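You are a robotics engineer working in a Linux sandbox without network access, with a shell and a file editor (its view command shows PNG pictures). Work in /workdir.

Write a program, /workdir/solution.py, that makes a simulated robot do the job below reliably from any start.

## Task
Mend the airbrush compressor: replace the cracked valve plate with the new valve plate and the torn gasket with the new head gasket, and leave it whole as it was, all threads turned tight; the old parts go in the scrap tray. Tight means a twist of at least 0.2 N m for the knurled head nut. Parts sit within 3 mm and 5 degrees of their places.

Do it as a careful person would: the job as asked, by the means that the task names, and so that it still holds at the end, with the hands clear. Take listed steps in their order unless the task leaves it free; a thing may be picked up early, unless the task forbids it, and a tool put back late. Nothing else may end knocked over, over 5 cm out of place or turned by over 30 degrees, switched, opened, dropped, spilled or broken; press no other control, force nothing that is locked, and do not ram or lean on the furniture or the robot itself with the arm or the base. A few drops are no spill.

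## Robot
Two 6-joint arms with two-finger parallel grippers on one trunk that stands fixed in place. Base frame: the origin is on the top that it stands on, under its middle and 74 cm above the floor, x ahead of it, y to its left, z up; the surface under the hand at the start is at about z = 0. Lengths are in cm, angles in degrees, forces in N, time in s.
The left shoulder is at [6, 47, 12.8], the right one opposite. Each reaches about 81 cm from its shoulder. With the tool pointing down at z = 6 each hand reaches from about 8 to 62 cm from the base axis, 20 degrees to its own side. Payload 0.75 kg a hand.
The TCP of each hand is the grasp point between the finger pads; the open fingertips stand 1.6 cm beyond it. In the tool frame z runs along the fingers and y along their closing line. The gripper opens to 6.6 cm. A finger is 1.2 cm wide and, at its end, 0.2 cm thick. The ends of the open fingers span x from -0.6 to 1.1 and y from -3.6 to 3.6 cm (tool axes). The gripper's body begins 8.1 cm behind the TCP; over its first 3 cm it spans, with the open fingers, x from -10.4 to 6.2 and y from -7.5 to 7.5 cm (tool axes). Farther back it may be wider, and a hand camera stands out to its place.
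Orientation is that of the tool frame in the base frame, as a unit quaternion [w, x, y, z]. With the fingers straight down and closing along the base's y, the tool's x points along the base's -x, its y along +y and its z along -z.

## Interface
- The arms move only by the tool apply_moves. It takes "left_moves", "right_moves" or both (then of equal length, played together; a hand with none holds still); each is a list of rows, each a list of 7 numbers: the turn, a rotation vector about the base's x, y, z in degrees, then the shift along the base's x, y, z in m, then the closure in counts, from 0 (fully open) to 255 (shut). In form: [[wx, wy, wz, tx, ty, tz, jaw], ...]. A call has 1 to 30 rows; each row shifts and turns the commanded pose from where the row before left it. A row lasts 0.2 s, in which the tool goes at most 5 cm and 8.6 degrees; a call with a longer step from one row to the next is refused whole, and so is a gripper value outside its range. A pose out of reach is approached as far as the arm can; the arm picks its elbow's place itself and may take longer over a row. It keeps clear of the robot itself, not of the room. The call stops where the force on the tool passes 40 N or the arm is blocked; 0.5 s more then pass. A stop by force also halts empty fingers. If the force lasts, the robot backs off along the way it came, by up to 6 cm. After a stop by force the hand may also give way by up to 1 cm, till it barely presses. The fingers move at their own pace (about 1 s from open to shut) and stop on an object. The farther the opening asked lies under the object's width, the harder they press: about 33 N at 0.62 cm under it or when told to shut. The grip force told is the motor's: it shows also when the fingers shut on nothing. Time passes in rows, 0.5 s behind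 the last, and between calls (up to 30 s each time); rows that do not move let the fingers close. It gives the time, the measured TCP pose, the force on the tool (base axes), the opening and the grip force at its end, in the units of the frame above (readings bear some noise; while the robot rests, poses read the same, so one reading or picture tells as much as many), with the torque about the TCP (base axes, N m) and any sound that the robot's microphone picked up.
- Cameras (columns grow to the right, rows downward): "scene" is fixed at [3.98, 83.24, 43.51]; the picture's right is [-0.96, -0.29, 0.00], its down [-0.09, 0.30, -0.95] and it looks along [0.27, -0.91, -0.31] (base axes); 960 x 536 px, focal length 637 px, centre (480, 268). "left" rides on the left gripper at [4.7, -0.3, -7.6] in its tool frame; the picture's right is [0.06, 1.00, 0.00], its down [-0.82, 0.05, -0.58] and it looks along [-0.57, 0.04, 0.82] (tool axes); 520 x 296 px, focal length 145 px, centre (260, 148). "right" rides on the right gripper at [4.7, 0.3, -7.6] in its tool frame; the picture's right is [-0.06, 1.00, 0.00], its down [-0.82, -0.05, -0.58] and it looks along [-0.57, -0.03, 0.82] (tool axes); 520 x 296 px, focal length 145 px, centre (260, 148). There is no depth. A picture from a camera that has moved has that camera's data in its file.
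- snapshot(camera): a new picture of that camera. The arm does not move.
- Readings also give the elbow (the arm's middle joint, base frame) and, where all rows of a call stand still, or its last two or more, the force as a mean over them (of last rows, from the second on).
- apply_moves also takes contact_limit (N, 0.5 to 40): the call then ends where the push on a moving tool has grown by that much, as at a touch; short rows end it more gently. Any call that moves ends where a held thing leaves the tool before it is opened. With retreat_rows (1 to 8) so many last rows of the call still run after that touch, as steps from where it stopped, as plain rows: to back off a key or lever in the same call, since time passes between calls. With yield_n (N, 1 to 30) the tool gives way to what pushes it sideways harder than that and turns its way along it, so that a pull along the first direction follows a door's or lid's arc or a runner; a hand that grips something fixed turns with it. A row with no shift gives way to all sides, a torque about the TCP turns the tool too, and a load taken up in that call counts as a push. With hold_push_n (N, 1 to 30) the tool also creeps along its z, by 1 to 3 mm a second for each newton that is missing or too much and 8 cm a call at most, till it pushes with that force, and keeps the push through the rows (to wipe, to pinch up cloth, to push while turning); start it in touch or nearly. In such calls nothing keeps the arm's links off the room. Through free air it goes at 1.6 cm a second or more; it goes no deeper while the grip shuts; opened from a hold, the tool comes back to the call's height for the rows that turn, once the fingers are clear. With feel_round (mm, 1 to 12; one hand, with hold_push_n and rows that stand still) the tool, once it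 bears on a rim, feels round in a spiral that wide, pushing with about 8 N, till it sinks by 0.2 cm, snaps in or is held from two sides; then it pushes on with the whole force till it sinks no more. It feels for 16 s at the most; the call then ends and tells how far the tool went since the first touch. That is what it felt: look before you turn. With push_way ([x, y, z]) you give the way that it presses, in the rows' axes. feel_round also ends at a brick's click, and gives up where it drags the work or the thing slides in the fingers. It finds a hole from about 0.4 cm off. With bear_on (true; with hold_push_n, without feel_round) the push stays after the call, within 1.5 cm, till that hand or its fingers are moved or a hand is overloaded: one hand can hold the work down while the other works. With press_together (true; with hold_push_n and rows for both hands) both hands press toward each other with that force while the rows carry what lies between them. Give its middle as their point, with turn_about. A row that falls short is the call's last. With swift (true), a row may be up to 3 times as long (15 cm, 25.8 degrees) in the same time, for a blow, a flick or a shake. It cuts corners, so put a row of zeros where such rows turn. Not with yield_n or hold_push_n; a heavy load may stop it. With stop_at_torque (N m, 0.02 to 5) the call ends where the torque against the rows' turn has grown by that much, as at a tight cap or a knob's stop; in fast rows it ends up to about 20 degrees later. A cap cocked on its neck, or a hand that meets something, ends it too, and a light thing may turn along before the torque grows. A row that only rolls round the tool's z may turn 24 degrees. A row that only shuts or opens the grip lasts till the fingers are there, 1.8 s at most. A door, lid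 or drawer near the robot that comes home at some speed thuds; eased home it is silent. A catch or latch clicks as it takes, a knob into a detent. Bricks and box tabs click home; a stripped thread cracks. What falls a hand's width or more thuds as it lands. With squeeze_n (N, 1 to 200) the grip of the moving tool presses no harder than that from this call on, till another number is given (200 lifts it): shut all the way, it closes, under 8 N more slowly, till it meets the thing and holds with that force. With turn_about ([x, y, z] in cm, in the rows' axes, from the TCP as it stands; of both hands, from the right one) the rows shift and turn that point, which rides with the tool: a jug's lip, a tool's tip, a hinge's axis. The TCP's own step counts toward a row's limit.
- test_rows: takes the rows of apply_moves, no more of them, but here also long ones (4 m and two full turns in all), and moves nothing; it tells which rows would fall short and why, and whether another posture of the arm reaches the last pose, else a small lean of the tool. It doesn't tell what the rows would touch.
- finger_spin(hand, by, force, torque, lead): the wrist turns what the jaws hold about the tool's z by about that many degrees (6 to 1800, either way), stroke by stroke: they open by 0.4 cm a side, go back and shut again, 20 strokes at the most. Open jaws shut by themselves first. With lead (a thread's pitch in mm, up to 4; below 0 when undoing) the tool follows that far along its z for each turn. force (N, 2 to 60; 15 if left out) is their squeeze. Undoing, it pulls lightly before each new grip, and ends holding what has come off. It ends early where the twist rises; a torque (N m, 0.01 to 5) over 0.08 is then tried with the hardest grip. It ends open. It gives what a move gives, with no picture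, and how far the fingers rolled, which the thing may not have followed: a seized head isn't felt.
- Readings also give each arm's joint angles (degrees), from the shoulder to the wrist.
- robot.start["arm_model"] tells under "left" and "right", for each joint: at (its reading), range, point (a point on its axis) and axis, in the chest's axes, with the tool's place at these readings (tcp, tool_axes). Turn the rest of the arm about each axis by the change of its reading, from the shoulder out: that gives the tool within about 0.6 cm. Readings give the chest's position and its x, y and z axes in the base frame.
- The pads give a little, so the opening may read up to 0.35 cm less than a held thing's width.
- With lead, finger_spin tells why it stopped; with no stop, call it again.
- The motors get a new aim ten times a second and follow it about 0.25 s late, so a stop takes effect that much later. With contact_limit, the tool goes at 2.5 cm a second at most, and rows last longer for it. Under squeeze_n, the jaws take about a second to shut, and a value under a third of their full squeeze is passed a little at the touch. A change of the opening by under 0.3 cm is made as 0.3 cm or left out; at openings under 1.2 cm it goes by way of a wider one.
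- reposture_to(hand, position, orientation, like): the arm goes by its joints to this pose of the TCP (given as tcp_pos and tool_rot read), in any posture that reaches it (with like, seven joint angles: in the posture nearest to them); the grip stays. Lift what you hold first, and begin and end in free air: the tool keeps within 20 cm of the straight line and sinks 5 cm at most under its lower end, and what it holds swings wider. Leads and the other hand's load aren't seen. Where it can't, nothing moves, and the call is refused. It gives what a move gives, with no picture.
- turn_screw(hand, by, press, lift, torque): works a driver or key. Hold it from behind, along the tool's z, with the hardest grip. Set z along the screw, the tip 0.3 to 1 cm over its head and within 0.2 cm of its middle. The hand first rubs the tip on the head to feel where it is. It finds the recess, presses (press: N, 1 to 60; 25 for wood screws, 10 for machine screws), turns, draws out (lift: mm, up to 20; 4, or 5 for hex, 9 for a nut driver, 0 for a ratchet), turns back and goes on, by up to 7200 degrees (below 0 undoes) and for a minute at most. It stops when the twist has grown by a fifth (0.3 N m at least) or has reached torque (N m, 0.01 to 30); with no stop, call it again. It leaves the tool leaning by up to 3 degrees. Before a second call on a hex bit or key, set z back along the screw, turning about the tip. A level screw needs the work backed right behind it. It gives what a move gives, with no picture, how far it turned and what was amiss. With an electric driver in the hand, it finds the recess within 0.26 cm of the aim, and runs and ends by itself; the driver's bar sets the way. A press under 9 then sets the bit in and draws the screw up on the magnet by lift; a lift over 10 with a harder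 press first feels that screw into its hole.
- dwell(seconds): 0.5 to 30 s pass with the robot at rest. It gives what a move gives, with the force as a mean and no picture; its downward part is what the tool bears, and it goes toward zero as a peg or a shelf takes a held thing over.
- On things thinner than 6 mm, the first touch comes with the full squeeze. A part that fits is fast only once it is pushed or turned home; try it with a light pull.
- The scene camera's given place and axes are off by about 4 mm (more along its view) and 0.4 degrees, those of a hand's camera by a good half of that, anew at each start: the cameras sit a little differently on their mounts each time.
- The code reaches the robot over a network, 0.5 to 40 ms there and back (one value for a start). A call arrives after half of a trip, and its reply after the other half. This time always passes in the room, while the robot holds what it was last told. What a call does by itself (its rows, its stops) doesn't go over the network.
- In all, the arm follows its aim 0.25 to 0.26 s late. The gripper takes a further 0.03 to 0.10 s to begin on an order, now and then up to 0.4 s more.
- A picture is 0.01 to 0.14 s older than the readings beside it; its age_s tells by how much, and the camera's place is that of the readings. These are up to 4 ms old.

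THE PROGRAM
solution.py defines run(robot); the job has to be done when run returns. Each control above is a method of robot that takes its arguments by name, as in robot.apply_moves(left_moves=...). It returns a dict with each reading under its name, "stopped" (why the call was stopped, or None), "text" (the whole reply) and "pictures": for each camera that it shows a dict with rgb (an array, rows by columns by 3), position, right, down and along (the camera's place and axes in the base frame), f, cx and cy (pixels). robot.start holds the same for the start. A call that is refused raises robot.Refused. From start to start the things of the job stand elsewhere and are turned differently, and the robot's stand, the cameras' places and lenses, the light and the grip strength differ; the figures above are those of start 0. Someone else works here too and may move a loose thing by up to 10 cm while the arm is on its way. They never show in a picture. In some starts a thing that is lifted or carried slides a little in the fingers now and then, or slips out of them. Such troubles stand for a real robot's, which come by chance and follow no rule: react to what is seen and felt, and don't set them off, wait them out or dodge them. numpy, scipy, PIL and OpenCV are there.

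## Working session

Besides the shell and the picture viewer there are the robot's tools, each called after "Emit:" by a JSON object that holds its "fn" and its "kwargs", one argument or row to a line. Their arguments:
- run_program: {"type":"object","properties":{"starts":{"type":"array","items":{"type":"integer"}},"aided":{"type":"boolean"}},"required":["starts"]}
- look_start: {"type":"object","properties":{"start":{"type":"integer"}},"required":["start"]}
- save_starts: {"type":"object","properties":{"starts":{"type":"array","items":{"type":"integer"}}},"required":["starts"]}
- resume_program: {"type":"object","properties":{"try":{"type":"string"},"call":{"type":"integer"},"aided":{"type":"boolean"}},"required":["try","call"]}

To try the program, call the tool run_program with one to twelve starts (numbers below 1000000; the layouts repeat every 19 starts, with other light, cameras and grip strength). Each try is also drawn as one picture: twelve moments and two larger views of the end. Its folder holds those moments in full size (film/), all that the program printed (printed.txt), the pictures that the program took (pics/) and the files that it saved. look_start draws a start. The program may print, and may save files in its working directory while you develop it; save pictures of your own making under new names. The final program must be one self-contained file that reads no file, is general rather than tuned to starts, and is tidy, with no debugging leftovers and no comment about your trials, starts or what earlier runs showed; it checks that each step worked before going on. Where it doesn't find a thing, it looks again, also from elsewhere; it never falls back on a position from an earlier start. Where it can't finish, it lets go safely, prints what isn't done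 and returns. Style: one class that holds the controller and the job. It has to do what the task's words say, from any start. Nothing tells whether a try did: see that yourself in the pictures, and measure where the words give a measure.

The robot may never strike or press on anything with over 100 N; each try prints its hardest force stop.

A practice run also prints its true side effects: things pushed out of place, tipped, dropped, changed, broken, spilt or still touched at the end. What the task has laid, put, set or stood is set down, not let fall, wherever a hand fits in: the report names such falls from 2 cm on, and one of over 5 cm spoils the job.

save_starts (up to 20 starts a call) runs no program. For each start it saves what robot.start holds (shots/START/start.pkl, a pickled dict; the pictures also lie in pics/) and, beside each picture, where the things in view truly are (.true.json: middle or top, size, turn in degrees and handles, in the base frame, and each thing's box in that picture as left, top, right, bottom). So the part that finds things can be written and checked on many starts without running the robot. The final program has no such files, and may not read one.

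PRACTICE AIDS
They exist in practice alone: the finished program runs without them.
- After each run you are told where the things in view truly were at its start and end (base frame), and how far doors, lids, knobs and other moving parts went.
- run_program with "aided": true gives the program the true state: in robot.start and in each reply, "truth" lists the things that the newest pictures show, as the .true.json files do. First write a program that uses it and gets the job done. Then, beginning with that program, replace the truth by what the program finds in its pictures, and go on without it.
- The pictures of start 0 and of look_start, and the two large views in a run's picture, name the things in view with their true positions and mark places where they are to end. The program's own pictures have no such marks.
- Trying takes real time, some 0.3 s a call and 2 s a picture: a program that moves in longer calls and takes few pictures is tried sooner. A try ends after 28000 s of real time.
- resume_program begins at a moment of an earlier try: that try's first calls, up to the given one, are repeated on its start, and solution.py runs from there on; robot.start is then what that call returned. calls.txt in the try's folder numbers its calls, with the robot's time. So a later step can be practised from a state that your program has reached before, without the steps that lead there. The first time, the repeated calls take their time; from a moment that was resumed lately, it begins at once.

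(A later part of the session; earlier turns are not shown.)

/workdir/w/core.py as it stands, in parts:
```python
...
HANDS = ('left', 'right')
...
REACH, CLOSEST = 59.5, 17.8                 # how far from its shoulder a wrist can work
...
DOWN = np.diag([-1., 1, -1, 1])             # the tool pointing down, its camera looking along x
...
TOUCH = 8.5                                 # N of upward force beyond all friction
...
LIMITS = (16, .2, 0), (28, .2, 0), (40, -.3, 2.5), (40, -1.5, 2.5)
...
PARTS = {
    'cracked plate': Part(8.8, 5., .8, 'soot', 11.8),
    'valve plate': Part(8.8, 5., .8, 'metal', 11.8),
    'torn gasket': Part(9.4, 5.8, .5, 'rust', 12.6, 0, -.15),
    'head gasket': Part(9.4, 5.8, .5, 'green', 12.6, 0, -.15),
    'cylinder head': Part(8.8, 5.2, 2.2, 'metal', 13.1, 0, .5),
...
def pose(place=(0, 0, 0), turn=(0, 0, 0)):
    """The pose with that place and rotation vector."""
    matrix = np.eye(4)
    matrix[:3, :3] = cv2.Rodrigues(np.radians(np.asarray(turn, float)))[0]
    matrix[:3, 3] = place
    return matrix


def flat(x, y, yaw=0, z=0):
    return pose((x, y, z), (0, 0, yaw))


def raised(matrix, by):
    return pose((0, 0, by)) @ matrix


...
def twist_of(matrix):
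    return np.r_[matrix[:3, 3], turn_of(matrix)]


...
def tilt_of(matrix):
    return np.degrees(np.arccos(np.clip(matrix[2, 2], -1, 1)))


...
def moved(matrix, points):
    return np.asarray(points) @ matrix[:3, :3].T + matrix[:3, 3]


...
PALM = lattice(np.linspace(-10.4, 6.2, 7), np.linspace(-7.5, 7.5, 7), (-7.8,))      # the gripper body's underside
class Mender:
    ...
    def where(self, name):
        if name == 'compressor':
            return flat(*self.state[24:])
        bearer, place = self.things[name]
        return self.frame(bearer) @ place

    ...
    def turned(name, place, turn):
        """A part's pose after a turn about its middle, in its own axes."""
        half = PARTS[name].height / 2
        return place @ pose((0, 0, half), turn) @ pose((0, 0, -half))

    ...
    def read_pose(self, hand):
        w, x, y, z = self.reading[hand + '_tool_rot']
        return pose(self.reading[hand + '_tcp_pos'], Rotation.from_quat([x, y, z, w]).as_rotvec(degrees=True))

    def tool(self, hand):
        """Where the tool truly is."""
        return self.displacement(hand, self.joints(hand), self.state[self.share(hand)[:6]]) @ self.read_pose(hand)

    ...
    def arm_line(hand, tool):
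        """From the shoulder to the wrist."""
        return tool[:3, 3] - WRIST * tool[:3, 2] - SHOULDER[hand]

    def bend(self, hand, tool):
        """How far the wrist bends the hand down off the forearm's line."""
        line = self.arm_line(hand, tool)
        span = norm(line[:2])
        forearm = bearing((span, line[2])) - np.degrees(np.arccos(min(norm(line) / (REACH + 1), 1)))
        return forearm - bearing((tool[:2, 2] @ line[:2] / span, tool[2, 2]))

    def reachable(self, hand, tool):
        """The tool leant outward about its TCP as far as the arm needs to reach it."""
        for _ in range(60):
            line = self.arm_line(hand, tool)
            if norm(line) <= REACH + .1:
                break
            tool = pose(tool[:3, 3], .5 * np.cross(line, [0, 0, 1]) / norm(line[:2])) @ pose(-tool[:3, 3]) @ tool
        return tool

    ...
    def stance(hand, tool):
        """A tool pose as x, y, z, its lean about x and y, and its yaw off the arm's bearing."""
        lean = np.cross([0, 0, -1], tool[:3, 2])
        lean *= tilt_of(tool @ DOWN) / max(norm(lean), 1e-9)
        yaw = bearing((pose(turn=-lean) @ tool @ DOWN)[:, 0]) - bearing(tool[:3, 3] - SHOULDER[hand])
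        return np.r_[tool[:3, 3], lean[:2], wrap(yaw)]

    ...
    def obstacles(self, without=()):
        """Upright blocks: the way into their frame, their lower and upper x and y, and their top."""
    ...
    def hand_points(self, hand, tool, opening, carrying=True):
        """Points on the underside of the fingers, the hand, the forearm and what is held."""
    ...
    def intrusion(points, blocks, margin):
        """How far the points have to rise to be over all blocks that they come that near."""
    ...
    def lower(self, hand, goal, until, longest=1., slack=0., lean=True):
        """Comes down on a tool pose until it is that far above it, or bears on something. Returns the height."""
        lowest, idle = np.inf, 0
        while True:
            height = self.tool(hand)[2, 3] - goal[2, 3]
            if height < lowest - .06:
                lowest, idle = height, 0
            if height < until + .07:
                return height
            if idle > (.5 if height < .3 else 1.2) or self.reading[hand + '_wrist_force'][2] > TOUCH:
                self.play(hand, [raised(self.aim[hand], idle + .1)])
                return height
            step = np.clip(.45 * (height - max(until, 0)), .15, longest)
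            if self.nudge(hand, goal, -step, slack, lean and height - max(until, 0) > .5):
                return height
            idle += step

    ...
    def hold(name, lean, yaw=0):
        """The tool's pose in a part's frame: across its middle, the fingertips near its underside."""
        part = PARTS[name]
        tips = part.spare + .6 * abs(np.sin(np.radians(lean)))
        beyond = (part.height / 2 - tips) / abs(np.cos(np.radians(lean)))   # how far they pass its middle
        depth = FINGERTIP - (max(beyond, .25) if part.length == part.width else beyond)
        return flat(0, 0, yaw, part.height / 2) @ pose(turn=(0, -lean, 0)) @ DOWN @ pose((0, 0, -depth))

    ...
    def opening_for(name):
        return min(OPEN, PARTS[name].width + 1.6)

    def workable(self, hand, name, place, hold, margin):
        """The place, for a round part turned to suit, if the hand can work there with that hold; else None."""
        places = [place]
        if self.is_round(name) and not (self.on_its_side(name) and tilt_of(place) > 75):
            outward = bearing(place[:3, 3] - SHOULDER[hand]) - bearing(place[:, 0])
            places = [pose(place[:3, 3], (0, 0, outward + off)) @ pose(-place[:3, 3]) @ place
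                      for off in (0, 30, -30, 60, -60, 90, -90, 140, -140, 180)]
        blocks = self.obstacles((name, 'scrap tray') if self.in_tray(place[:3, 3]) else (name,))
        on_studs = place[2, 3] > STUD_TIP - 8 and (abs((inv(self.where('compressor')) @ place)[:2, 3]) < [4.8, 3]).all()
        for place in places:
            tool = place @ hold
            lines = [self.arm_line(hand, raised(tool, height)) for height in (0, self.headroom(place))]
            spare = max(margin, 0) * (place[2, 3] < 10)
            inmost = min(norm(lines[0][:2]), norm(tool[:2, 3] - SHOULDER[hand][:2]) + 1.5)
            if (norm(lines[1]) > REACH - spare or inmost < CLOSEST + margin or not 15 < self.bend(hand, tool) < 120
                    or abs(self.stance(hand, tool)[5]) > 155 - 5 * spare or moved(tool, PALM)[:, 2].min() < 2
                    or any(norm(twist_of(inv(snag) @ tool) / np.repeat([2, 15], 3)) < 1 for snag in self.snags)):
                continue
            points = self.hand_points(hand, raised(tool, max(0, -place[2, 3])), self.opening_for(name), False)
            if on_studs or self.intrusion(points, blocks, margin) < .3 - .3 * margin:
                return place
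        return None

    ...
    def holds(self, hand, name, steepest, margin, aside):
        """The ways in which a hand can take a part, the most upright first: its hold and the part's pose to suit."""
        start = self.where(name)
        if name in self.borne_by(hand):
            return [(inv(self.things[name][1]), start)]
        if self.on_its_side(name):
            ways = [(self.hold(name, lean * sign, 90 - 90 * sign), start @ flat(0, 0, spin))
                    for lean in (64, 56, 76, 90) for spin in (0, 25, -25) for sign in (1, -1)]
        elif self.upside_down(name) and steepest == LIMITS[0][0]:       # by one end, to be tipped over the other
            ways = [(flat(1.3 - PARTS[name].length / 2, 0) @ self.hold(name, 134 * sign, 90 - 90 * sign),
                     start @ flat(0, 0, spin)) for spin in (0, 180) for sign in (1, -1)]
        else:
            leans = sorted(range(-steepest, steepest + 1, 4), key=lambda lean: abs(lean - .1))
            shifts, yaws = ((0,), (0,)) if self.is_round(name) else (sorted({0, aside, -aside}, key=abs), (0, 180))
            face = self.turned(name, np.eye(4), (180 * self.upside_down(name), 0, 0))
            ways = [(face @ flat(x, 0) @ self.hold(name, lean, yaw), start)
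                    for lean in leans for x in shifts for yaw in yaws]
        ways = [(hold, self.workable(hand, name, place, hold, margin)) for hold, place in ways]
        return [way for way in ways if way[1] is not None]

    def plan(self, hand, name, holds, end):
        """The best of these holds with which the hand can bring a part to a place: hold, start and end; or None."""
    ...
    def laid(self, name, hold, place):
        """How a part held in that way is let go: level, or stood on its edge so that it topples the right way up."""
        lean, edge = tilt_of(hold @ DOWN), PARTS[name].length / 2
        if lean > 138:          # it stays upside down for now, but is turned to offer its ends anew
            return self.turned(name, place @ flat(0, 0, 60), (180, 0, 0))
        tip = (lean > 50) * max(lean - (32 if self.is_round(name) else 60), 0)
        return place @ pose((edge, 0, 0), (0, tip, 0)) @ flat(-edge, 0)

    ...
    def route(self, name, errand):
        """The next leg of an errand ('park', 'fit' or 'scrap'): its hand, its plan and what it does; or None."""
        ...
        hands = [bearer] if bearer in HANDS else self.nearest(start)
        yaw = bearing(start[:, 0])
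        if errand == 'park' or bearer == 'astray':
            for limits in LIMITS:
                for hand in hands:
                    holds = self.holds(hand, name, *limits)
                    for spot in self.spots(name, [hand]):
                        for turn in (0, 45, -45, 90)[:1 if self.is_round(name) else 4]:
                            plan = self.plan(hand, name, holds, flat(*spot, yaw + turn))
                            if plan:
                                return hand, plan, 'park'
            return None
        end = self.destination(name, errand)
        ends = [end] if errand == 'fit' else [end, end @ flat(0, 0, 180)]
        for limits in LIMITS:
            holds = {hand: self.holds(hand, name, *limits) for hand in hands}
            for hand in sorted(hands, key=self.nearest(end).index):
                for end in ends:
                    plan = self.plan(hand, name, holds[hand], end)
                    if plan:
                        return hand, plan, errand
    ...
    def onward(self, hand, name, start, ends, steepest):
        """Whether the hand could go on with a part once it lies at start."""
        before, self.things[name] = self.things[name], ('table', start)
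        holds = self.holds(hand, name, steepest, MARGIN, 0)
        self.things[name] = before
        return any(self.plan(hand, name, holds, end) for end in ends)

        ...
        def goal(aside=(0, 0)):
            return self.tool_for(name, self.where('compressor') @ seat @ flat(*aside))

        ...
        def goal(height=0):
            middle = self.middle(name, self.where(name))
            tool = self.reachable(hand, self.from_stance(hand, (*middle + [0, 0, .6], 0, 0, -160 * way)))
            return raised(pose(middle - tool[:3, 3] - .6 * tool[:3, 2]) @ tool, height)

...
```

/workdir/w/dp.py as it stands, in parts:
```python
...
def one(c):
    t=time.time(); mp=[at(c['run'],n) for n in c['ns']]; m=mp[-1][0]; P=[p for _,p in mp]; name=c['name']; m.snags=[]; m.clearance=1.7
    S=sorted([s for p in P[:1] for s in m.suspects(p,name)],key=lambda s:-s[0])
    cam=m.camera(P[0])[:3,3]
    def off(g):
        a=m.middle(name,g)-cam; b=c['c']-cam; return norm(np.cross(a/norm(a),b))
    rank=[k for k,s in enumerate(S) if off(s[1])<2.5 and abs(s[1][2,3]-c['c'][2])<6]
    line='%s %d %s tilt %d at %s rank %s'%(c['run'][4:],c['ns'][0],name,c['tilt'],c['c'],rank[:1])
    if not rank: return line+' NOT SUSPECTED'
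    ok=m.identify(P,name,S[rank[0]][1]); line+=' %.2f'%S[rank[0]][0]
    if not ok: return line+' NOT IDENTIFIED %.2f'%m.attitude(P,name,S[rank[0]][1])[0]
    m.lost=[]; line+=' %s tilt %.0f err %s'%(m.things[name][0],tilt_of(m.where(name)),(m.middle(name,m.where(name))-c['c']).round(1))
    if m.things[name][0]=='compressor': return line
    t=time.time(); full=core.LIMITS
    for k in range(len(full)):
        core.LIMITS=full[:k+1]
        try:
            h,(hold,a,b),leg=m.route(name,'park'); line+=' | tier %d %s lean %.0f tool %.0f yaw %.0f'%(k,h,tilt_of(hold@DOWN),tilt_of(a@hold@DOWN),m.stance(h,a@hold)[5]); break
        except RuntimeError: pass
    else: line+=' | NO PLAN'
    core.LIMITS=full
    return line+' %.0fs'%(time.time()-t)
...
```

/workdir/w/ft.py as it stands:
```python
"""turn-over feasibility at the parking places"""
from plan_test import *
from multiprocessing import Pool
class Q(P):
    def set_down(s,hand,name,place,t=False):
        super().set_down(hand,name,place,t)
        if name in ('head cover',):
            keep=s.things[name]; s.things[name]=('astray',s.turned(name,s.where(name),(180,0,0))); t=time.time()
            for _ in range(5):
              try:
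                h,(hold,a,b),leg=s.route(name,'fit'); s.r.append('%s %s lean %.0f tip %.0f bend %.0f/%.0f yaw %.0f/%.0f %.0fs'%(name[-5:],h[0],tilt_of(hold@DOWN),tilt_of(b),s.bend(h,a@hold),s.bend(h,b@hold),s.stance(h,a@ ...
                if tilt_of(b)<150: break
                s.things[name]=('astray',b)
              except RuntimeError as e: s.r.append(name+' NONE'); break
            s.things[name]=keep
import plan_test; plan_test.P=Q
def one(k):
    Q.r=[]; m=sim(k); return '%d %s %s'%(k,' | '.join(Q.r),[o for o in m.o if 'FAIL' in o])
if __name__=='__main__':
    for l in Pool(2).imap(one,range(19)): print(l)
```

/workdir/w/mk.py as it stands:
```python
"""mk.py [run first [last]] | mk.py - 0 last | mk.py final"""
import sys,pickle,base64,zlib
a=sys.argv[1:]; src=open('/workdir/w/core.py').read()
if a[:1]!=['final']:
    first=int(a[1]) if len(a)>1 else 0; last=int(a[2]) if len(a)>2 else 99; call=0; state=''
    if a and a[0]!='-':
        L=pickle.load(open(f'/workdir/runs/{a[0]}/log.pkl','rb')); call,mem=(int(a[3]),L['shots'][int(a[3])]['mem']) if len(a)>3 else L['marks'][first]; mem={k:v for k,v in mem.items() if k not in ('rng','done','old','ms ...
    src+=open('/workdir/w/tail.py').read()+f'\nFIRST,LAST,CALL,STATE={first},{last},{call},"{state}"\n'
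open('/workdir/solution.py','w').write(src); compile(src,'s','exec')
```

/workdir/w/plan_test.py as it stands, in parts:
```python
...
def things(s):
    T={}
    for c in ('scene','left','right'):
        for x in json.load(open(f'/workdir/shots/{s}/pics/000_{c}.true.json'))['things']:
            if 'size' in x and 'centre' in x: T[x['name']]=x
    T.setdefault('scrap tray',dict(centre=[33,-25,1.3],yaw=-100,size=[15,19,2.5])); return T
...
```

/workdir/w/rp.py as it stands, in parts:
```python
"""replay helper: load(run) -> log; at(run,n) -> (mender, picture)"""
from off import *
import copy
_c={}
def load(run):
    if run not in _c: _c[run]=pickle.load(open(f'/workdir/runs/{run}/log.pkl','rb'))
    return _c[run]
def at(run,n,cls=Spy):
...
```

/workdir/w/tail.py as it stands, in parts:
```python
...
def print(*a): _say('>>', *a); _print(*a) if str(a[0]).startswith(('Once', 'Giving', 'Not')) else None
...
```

```bash
cd /workdir/w; cat > dq.py <<'E'
from rp import *
run='028_start45'; name='valve plate'
for n in (788,838,890,942,994):
    n=min(k for k in load(run)['shots'] if k>=n); m,p=at(run,n); st=m.where(name); print(n,twist_of(st),tilt_of(st))
    for hand in HANDS:
      for spin in (0,180):
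            sign=-1; hold=flat(1.3-PARTS[name].length/2,0)@m.hold(name,134*sign,90-90*sign); tool=st@flat(0,0,spin)@hold
            pts=m.hand_points(hand,tool,m.opening_for(name),False)
            print('  ',hand,spin,'lean %.0f reach %.0f bend %.0f yaw %.0f palm %.1f'%(tilt_of(tool@DOWN),norm(m.arm_line(hand,raised(tool,4))),m.bend(hand,tool),m.stance(hand,tool)[5],moved(tool,PALM)[:,2].min()),[float(round(m.intrusion(pts,m.obstacles((name,)),g),1)) for g in (.2,-.3,-1.5)])
    print([len(m.holds(h,name,*LIMITS[0])) for h in HANDS])
E
python3 dq.py
```

```text
788 [ 12.15  -9.97   0.96 -59.69 166.17  -9.92] 172.83704666386583
   left 0 lean 46 reach 48 bend 34 yaw -63 palm 1.9 [8.3, 8.0, 8.0]
   left 180 lean 47 reach 69 bend 127 yaw 130 palm 1.5 [7.5, 7.5, 7.5]
   right 0 lean 46 reach 54 bend 109 yaw 140 palm 1.9 [8.3, 8.0, 8.0]
   right 180 lean 47 reach 29 bend 19 yaw -43 palm 1.5 [-4.5, -4.5, -inf]
[0, 0]
838 [  13.36  -16.47    0.94  135.98 -114.54    3.14] 177.02333364193436
   left 0 lean 49 reach 45 bend 1 yaw 4 palm 1.9 [8.8, 8.8, 7.0]
   left 180 lean 43 reach 82 bend 136 yaw -177 palm 3.3 [-1.5, -1.5, -inf]
   right 0 lean 49 reach 50 bend 106 yaw -159 palm 1.9 [8.8, 8.8, 7.0]
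   right 180 lean 43 reach 18 bend -2 yaw 27 palm 3.3 [-1.5, -1.5, -inf]
[0, 0]
890 [ 13.33 -16.11   0.77 170.61 -29.69  -2.73] 172.9611158550111
   left 0 lean 46 reach 56 bend 54 yaw 70 palm 1.7 [16.3, 7.3, 7.0]
   left 180 lean 47 reach 73 bend 123 yaw -123 palm 1.4 [1.7, 1.7, 1.1]
   right 0 lean 46 reach 41 bend 79 yaw -101 palm 1.7 [16.3, 7.3, -inf]
   right 180 lean 47 reach 37 bend 70 yaw 88 palm 1.4 [1.7, 1.7, 1.1]
[0, 0]
942 [ 13.35 -16.11   0.92 167.47  61.26   2.08] 177.86179815087885
   left 0 lean 47 reach 76 bend 128 yaw 128 palm 2.2 [7.6, 7.6, -1.4]
   left 180 lean 45 reach 55 bend 50 yaw -61 palm 2.5 [8.1, 8.1, 8.1]
   right 0 lean 47 reach 22 bend 10 yaw -41 palm 2.2 [-inf, -inf, -inf]
   right 180 lean 45 reach 49 bend 100 yaw 147 palm 2.5 [8.1, 8.1, 8.1]
[0, 0]
995 [ 13.37 -16.19   0.95 114.45 136.45  -3.56] 177.04538762355318
   left 0 lean 43 reach 82 bend 136 yaw -177 palm 3.3 [-1.4, -1.4, -inf]
   left 180 lean 49 reach 45 bend 1 yaw 4 palm 1.9 [8.8, 8.8, 7.0]
   right 0 lean 43 reach 19 bend -2 yaw 27 palm 3.3 [-1.4, -1.4, -inf]
   right 180 lean 49 reach 50 bend 106 yaw -159 palm 1.9 [8.8, 8.8, 7.0]
[0, 0]
```

```bash
cd /workdir/w; python3 - <<'E'
s=open('core.py').read()
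def rep(a,b,n=1):
    global s
    assert s.count(a)==n,(s.count(a),a)
    s=s.replace(a,b)
rep("""        if lean > 138:          # it stays upside down for now, but is turned to offer its ends anew
            return self.turned(name, place @ flat(0, 0, 60), (180, 0, 0))
""","""        if lean > 138:          # it stays upside down for now
            return self.turned(name, place, (180, 0, 0))
""")
rep("""                            plan = self.plan(hand, name, holds, flat(*spot, yaw + turn))
                            if plan:
                                return hand, plan, 'park'
""","""                            plan = self.plan(hand, name, holds, flat(*spot, yaw + turn))
                            around = [flat(*spot, yaw + turn + quarter) for quarter in (0, 90, -90)]
                            if plan and (tilt_of(plan[2]) < 138 or self.onward(hand, name, plan[2], around, LIMITS[0][0])):
                                return hand, plan, 'park'
""")
rep("flat(1.3 - PARTS[name].length / 2, 0)","flat(min(1.8 - PARTS[name].length / 2, 0), 0)")
rep("moved(tool, PALM)[:, 2].min() < 2\n","moved(tool, PALM)[:, 2].min() < 1.2\n")
rep("""            if norm(line) <= REACH + .1:
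""","""            if norm(line) <= REACH + .1 and self.bend(hand, tool) < 123:
""")
rep("""self.reading[hand + '_wrist_force'][2] > TOUCH:""","""self.reading[hand + '_wrist_force'][2] > touch:""")
rep("""        lowest, idle = np.inf, 0
        while True:
            height = self.tool(hand)[2, 3] - goal[2, 3]
            if height < lowest""","""        lowest, idle = np.inf, 0
        touch = TOUCH / -goal[2, 2]         # the more the hand leans, the more of the wrist's friction shows as force
        while True:
            height = self.tool(hand)[2, 3] - goal[2, 3]
            if height < lowest""")
open('core.py','w').write(s)
E
awk 'length>125{print FILENAME": "FNR": "length}' core.py
cat > dq.py <<'E'
from rp import *
run='028_start45'; name='valve plate'
L=load(run); m,p=at(run,738); E=[]
for n,k,kw,r in L['log']+load('029_start42')['log']:
    if k=='apply_moves':
        h=list(kw)[0][:-6]; m.reading=r; J=r[h+'_joint angles']
        if abs(J[4])<15: E.append((J[5],m.bend(h,m.read_pose(h))-J[5]))
E=np.array(E)
for a in range(0,130,15): e=E[(E[:,0]>=a)&(E[:,0]<a+15),1]; print(a,len(e),e.min(initial=99).round(1),e.max(initial=-99).round(1))
for n in (738,788,838,890,942,994):
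    n=min(k for k in load(run)['shots'] if k>=n); m,p=at(run,n); t=time.time()
    for _ in range(4):
        h,(hold,a,b),leg=m.route(name,'fit'); print(n,h,'lean %.0f tip %.0f'%(tilt_of(hold@DOWN),tilt_of(b)),b[:2,3],'bend %.0f/%.0f %.1fs'%(m.bend(h,a@hold),m.bend(h,b@hold),time.time()-t))
        if tilt_of(b)<150: break
        m.things[name]=('astray',b@pose((.3,.3,-.1),(5,2,3)))
E
python3 dq.py; python3 ft.py;  python3 dp.py | grep -E "tilt 1[5-8][0-9]|NO PLAN|rror"
```

```text
0 0 99.0 -99.0
15 15 0.4 0.9
30 26 0.3 1.1
45 229 0.4 1.1
60 13 0.4 1.0
75 29 0.3 0.8
90 707 0.2 0.8
105 24 0.3 0.6
120 1 0.5 0.5
738 left lean 134 tip 74 [  3.11 -15.84] bend 60/58 0.1s
788 right lean 134 tip 74 [ 13.2  -20.67] bend 18/116 0.0s
838 right lean 180 tip 180 [ 13.5 -16. ] bend 52/49 0.1s
838 right lean 134 tip 74 [ 16.67 -15.63] bend 44/55 0.1s
890 right lean 180 tip 180 [ 13.5 -16. ] bend 57/49 0.1s
890 right lean 134 tip 74 [ 16.45 -14.8 ] bend 23/26 0.1s
942 right lean 180 tip 180 [ 13.5 -16. ] bend 50/49 0.1s
942 right lean 134 tip 74 [ 16.66 -16.44] bend 60/76 0.1s
995 right lean 180 tip 180 [ 13.5 -17.5] bend 52/48 0.1s
995 right lean 134 tip 74 [ 13.89 -20.66] bend 54/115 0.2s
0 cover l lean 134 tip 74 bend 88/81 yaw 143/96 0s []
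1 cover r lean 180 tip 180 bend 46/45 yaw 6/96 0s | cover r lean 134 tip 74 bend 65/81 yaw -96/100 0s []
2 cover r lean 180 tip 180 bend 46/46 yaw -36/54 0s | cover r lean 134 tip 74 bend 36/102 yaw 61/57 0s []
3 cover r lean 134 tip 74 bend 15/106 yaw 13/17 0s []
4 cover r lean 134 tip 74 bend 85/101 yaw -143/46 0s []
5 cover l lean 134 tip 74 bend 48/56 yaw -71/122 0s []
6 cover r lean 180 tip 180 bend 49/48 yaw 15/105 0s | cover r lean 134 tip 74 bend 56/65 yaw -83/107 0s []
7 cover l lean 134 tip 74 bend 22/83 yaw -52/92 0s []
8 cover l lean 134 tip 74 bend 87/83 yaw 142/95 0s []
9 cover l lean 180 tip 180 bend 46/45 yaw 19/64 0s | cover l lean 134 tip 74 bend 50/61 yaw 74/-119 0s []
10 cover r lean 134 tip 74 bend 23/97 yaw 10/75 0s []
11 cover l lean 180 tip 180 bend 46/45 yaw 9/55 0s | cover l lean 134 tip 74 bend 43/89 yaw 64/-85 0s []
12 cover r lean 180 tip 180 bend 46/45 yaw -9/80 0s | cover r lean 134 tip 74 bend 72/89 yaw -110/84 0s []
13 cover l lean 134 tip 74 bend 18/53 yaw -9/115 0s []
14 cover r lean 134 tip 74 bend 87/103 yaw -153/34 0s []
15 cover l lean 134 tip 74 bend 83/87 yaw -136/-88 0s []
16 cover l lean 134 tip 74 bend 85/86 yaw 138/90 0s []
17 cover l lean 134 tip 74 bend 85/85 yaw 139/92 0s []
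18 cover r lean 134 tip 74 bend 17/108 yaw -8/55 0s []
start28 371 head cover tilt 167 at [15.9 20.8  1. ] rank [0] 0.74 astray tilt 166 err [0.3 0.  0.2] | tier 0 left lean 134 tool 48 yaw 120 0s
start20 765 head gasket tilt 176 at [35.4 16.3  0.7] rank [0] 0.55 astray tilt 6 err [ 0.5 -0.9 -0.1] | tier 0 left lean 0 tool 6 yaw -81 0smultiprocessing.pool.RemoteTraceback: 
"""
Traceback (most recent call last):
  File "/workdir/w/dp.py", line 21, in one
    h,(hold,a,b),leg=m.route(name,'park'); line+=' | tier %d %s lean %.0f tool %.0f yaw %.0f'%(k,h,tilt_of(hold@DOWN),tilt_of(a@hold@DOWN),m.stance(h,a@hold)[5]); break
    ^^^^^^^^^^^^^^^^
TypeError: cannot unpack non-iterable NoneType object
"""

The above exception was the direct cause of the following exception:

Traceback (most recent call last):
  File "/workdir/w/dp.py", line 28, in <module>
    for l in Pool(2).imap(one,C): print(l)
             ~~~~~~~~~~~~^^^^^^^
TypeError: cannot unpack non-iterable NoneType object
```

```bash
cd /workdir/w; sed -i 's/except RuntimeError: pass/except TypeError: pass/' dp.py; python3 dp.py | grep -E "tilt 1[5-8][0-9]|NO PLAN|rror"; python3 plan_test.py | cut -c1-400 | grep -c -v FAIL; python3 mk.py; cp core.py core_030.py
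```

```text
start28 371 head cover tilt 167 at [15.9 20.8  1. ] rank [0] 0.74 astray tilt 166 err [0.3 0.  0.2] | tier 0 left lean 134 tool 48 yaw 120 0s
start20 765 head gasket tilt 176 at [35.4 16.3  0.7] rank [0] 0.55 astray tilt 6 err [ 0.5 -0.9 -0.1] | tier 0 left lean 0 tool 6 yaw -81 0s
start21 753 head gasket tilt 180 at [ 33.7 -14.4   2.5] rank [0] 0.52 astray tilt 1 err [-0.2 -0.1 -0.1] | tier 2 right lean 0 tool 1 yaw 125 1s
start34 116 first nut tilt 169 at [27.8  6.5 17. ] rank [2] 0.54 astray tilt 0 err [ 0.2 -0.1  0.1] | tier 0 left lean 4 tool 4 yaw 0 0s
start24 645 valve plate tilt 161 at [14.5  5.6  1.2] rank [0] 0.78 astray tilt 154 err [-0.4 -0.5 -0. ] | tier 3 left lean 180 tool 26 yaw 56 1s
start34 746 valve plate tilt 15 at [35.7 16.3  1.7] rank [0] 0.54 astray tilt 17 err [ 0.4 -0.3  0.1] | NO PLAN 1s
start32 423 first sleeve tilt 180 at [23.7 -7.7  0.6] rank [0] 0.87 table tilt 0 err [0.1 0.2 0. ] | tier 0 right lean 12 tool 12 yaw -30 0s
19
```

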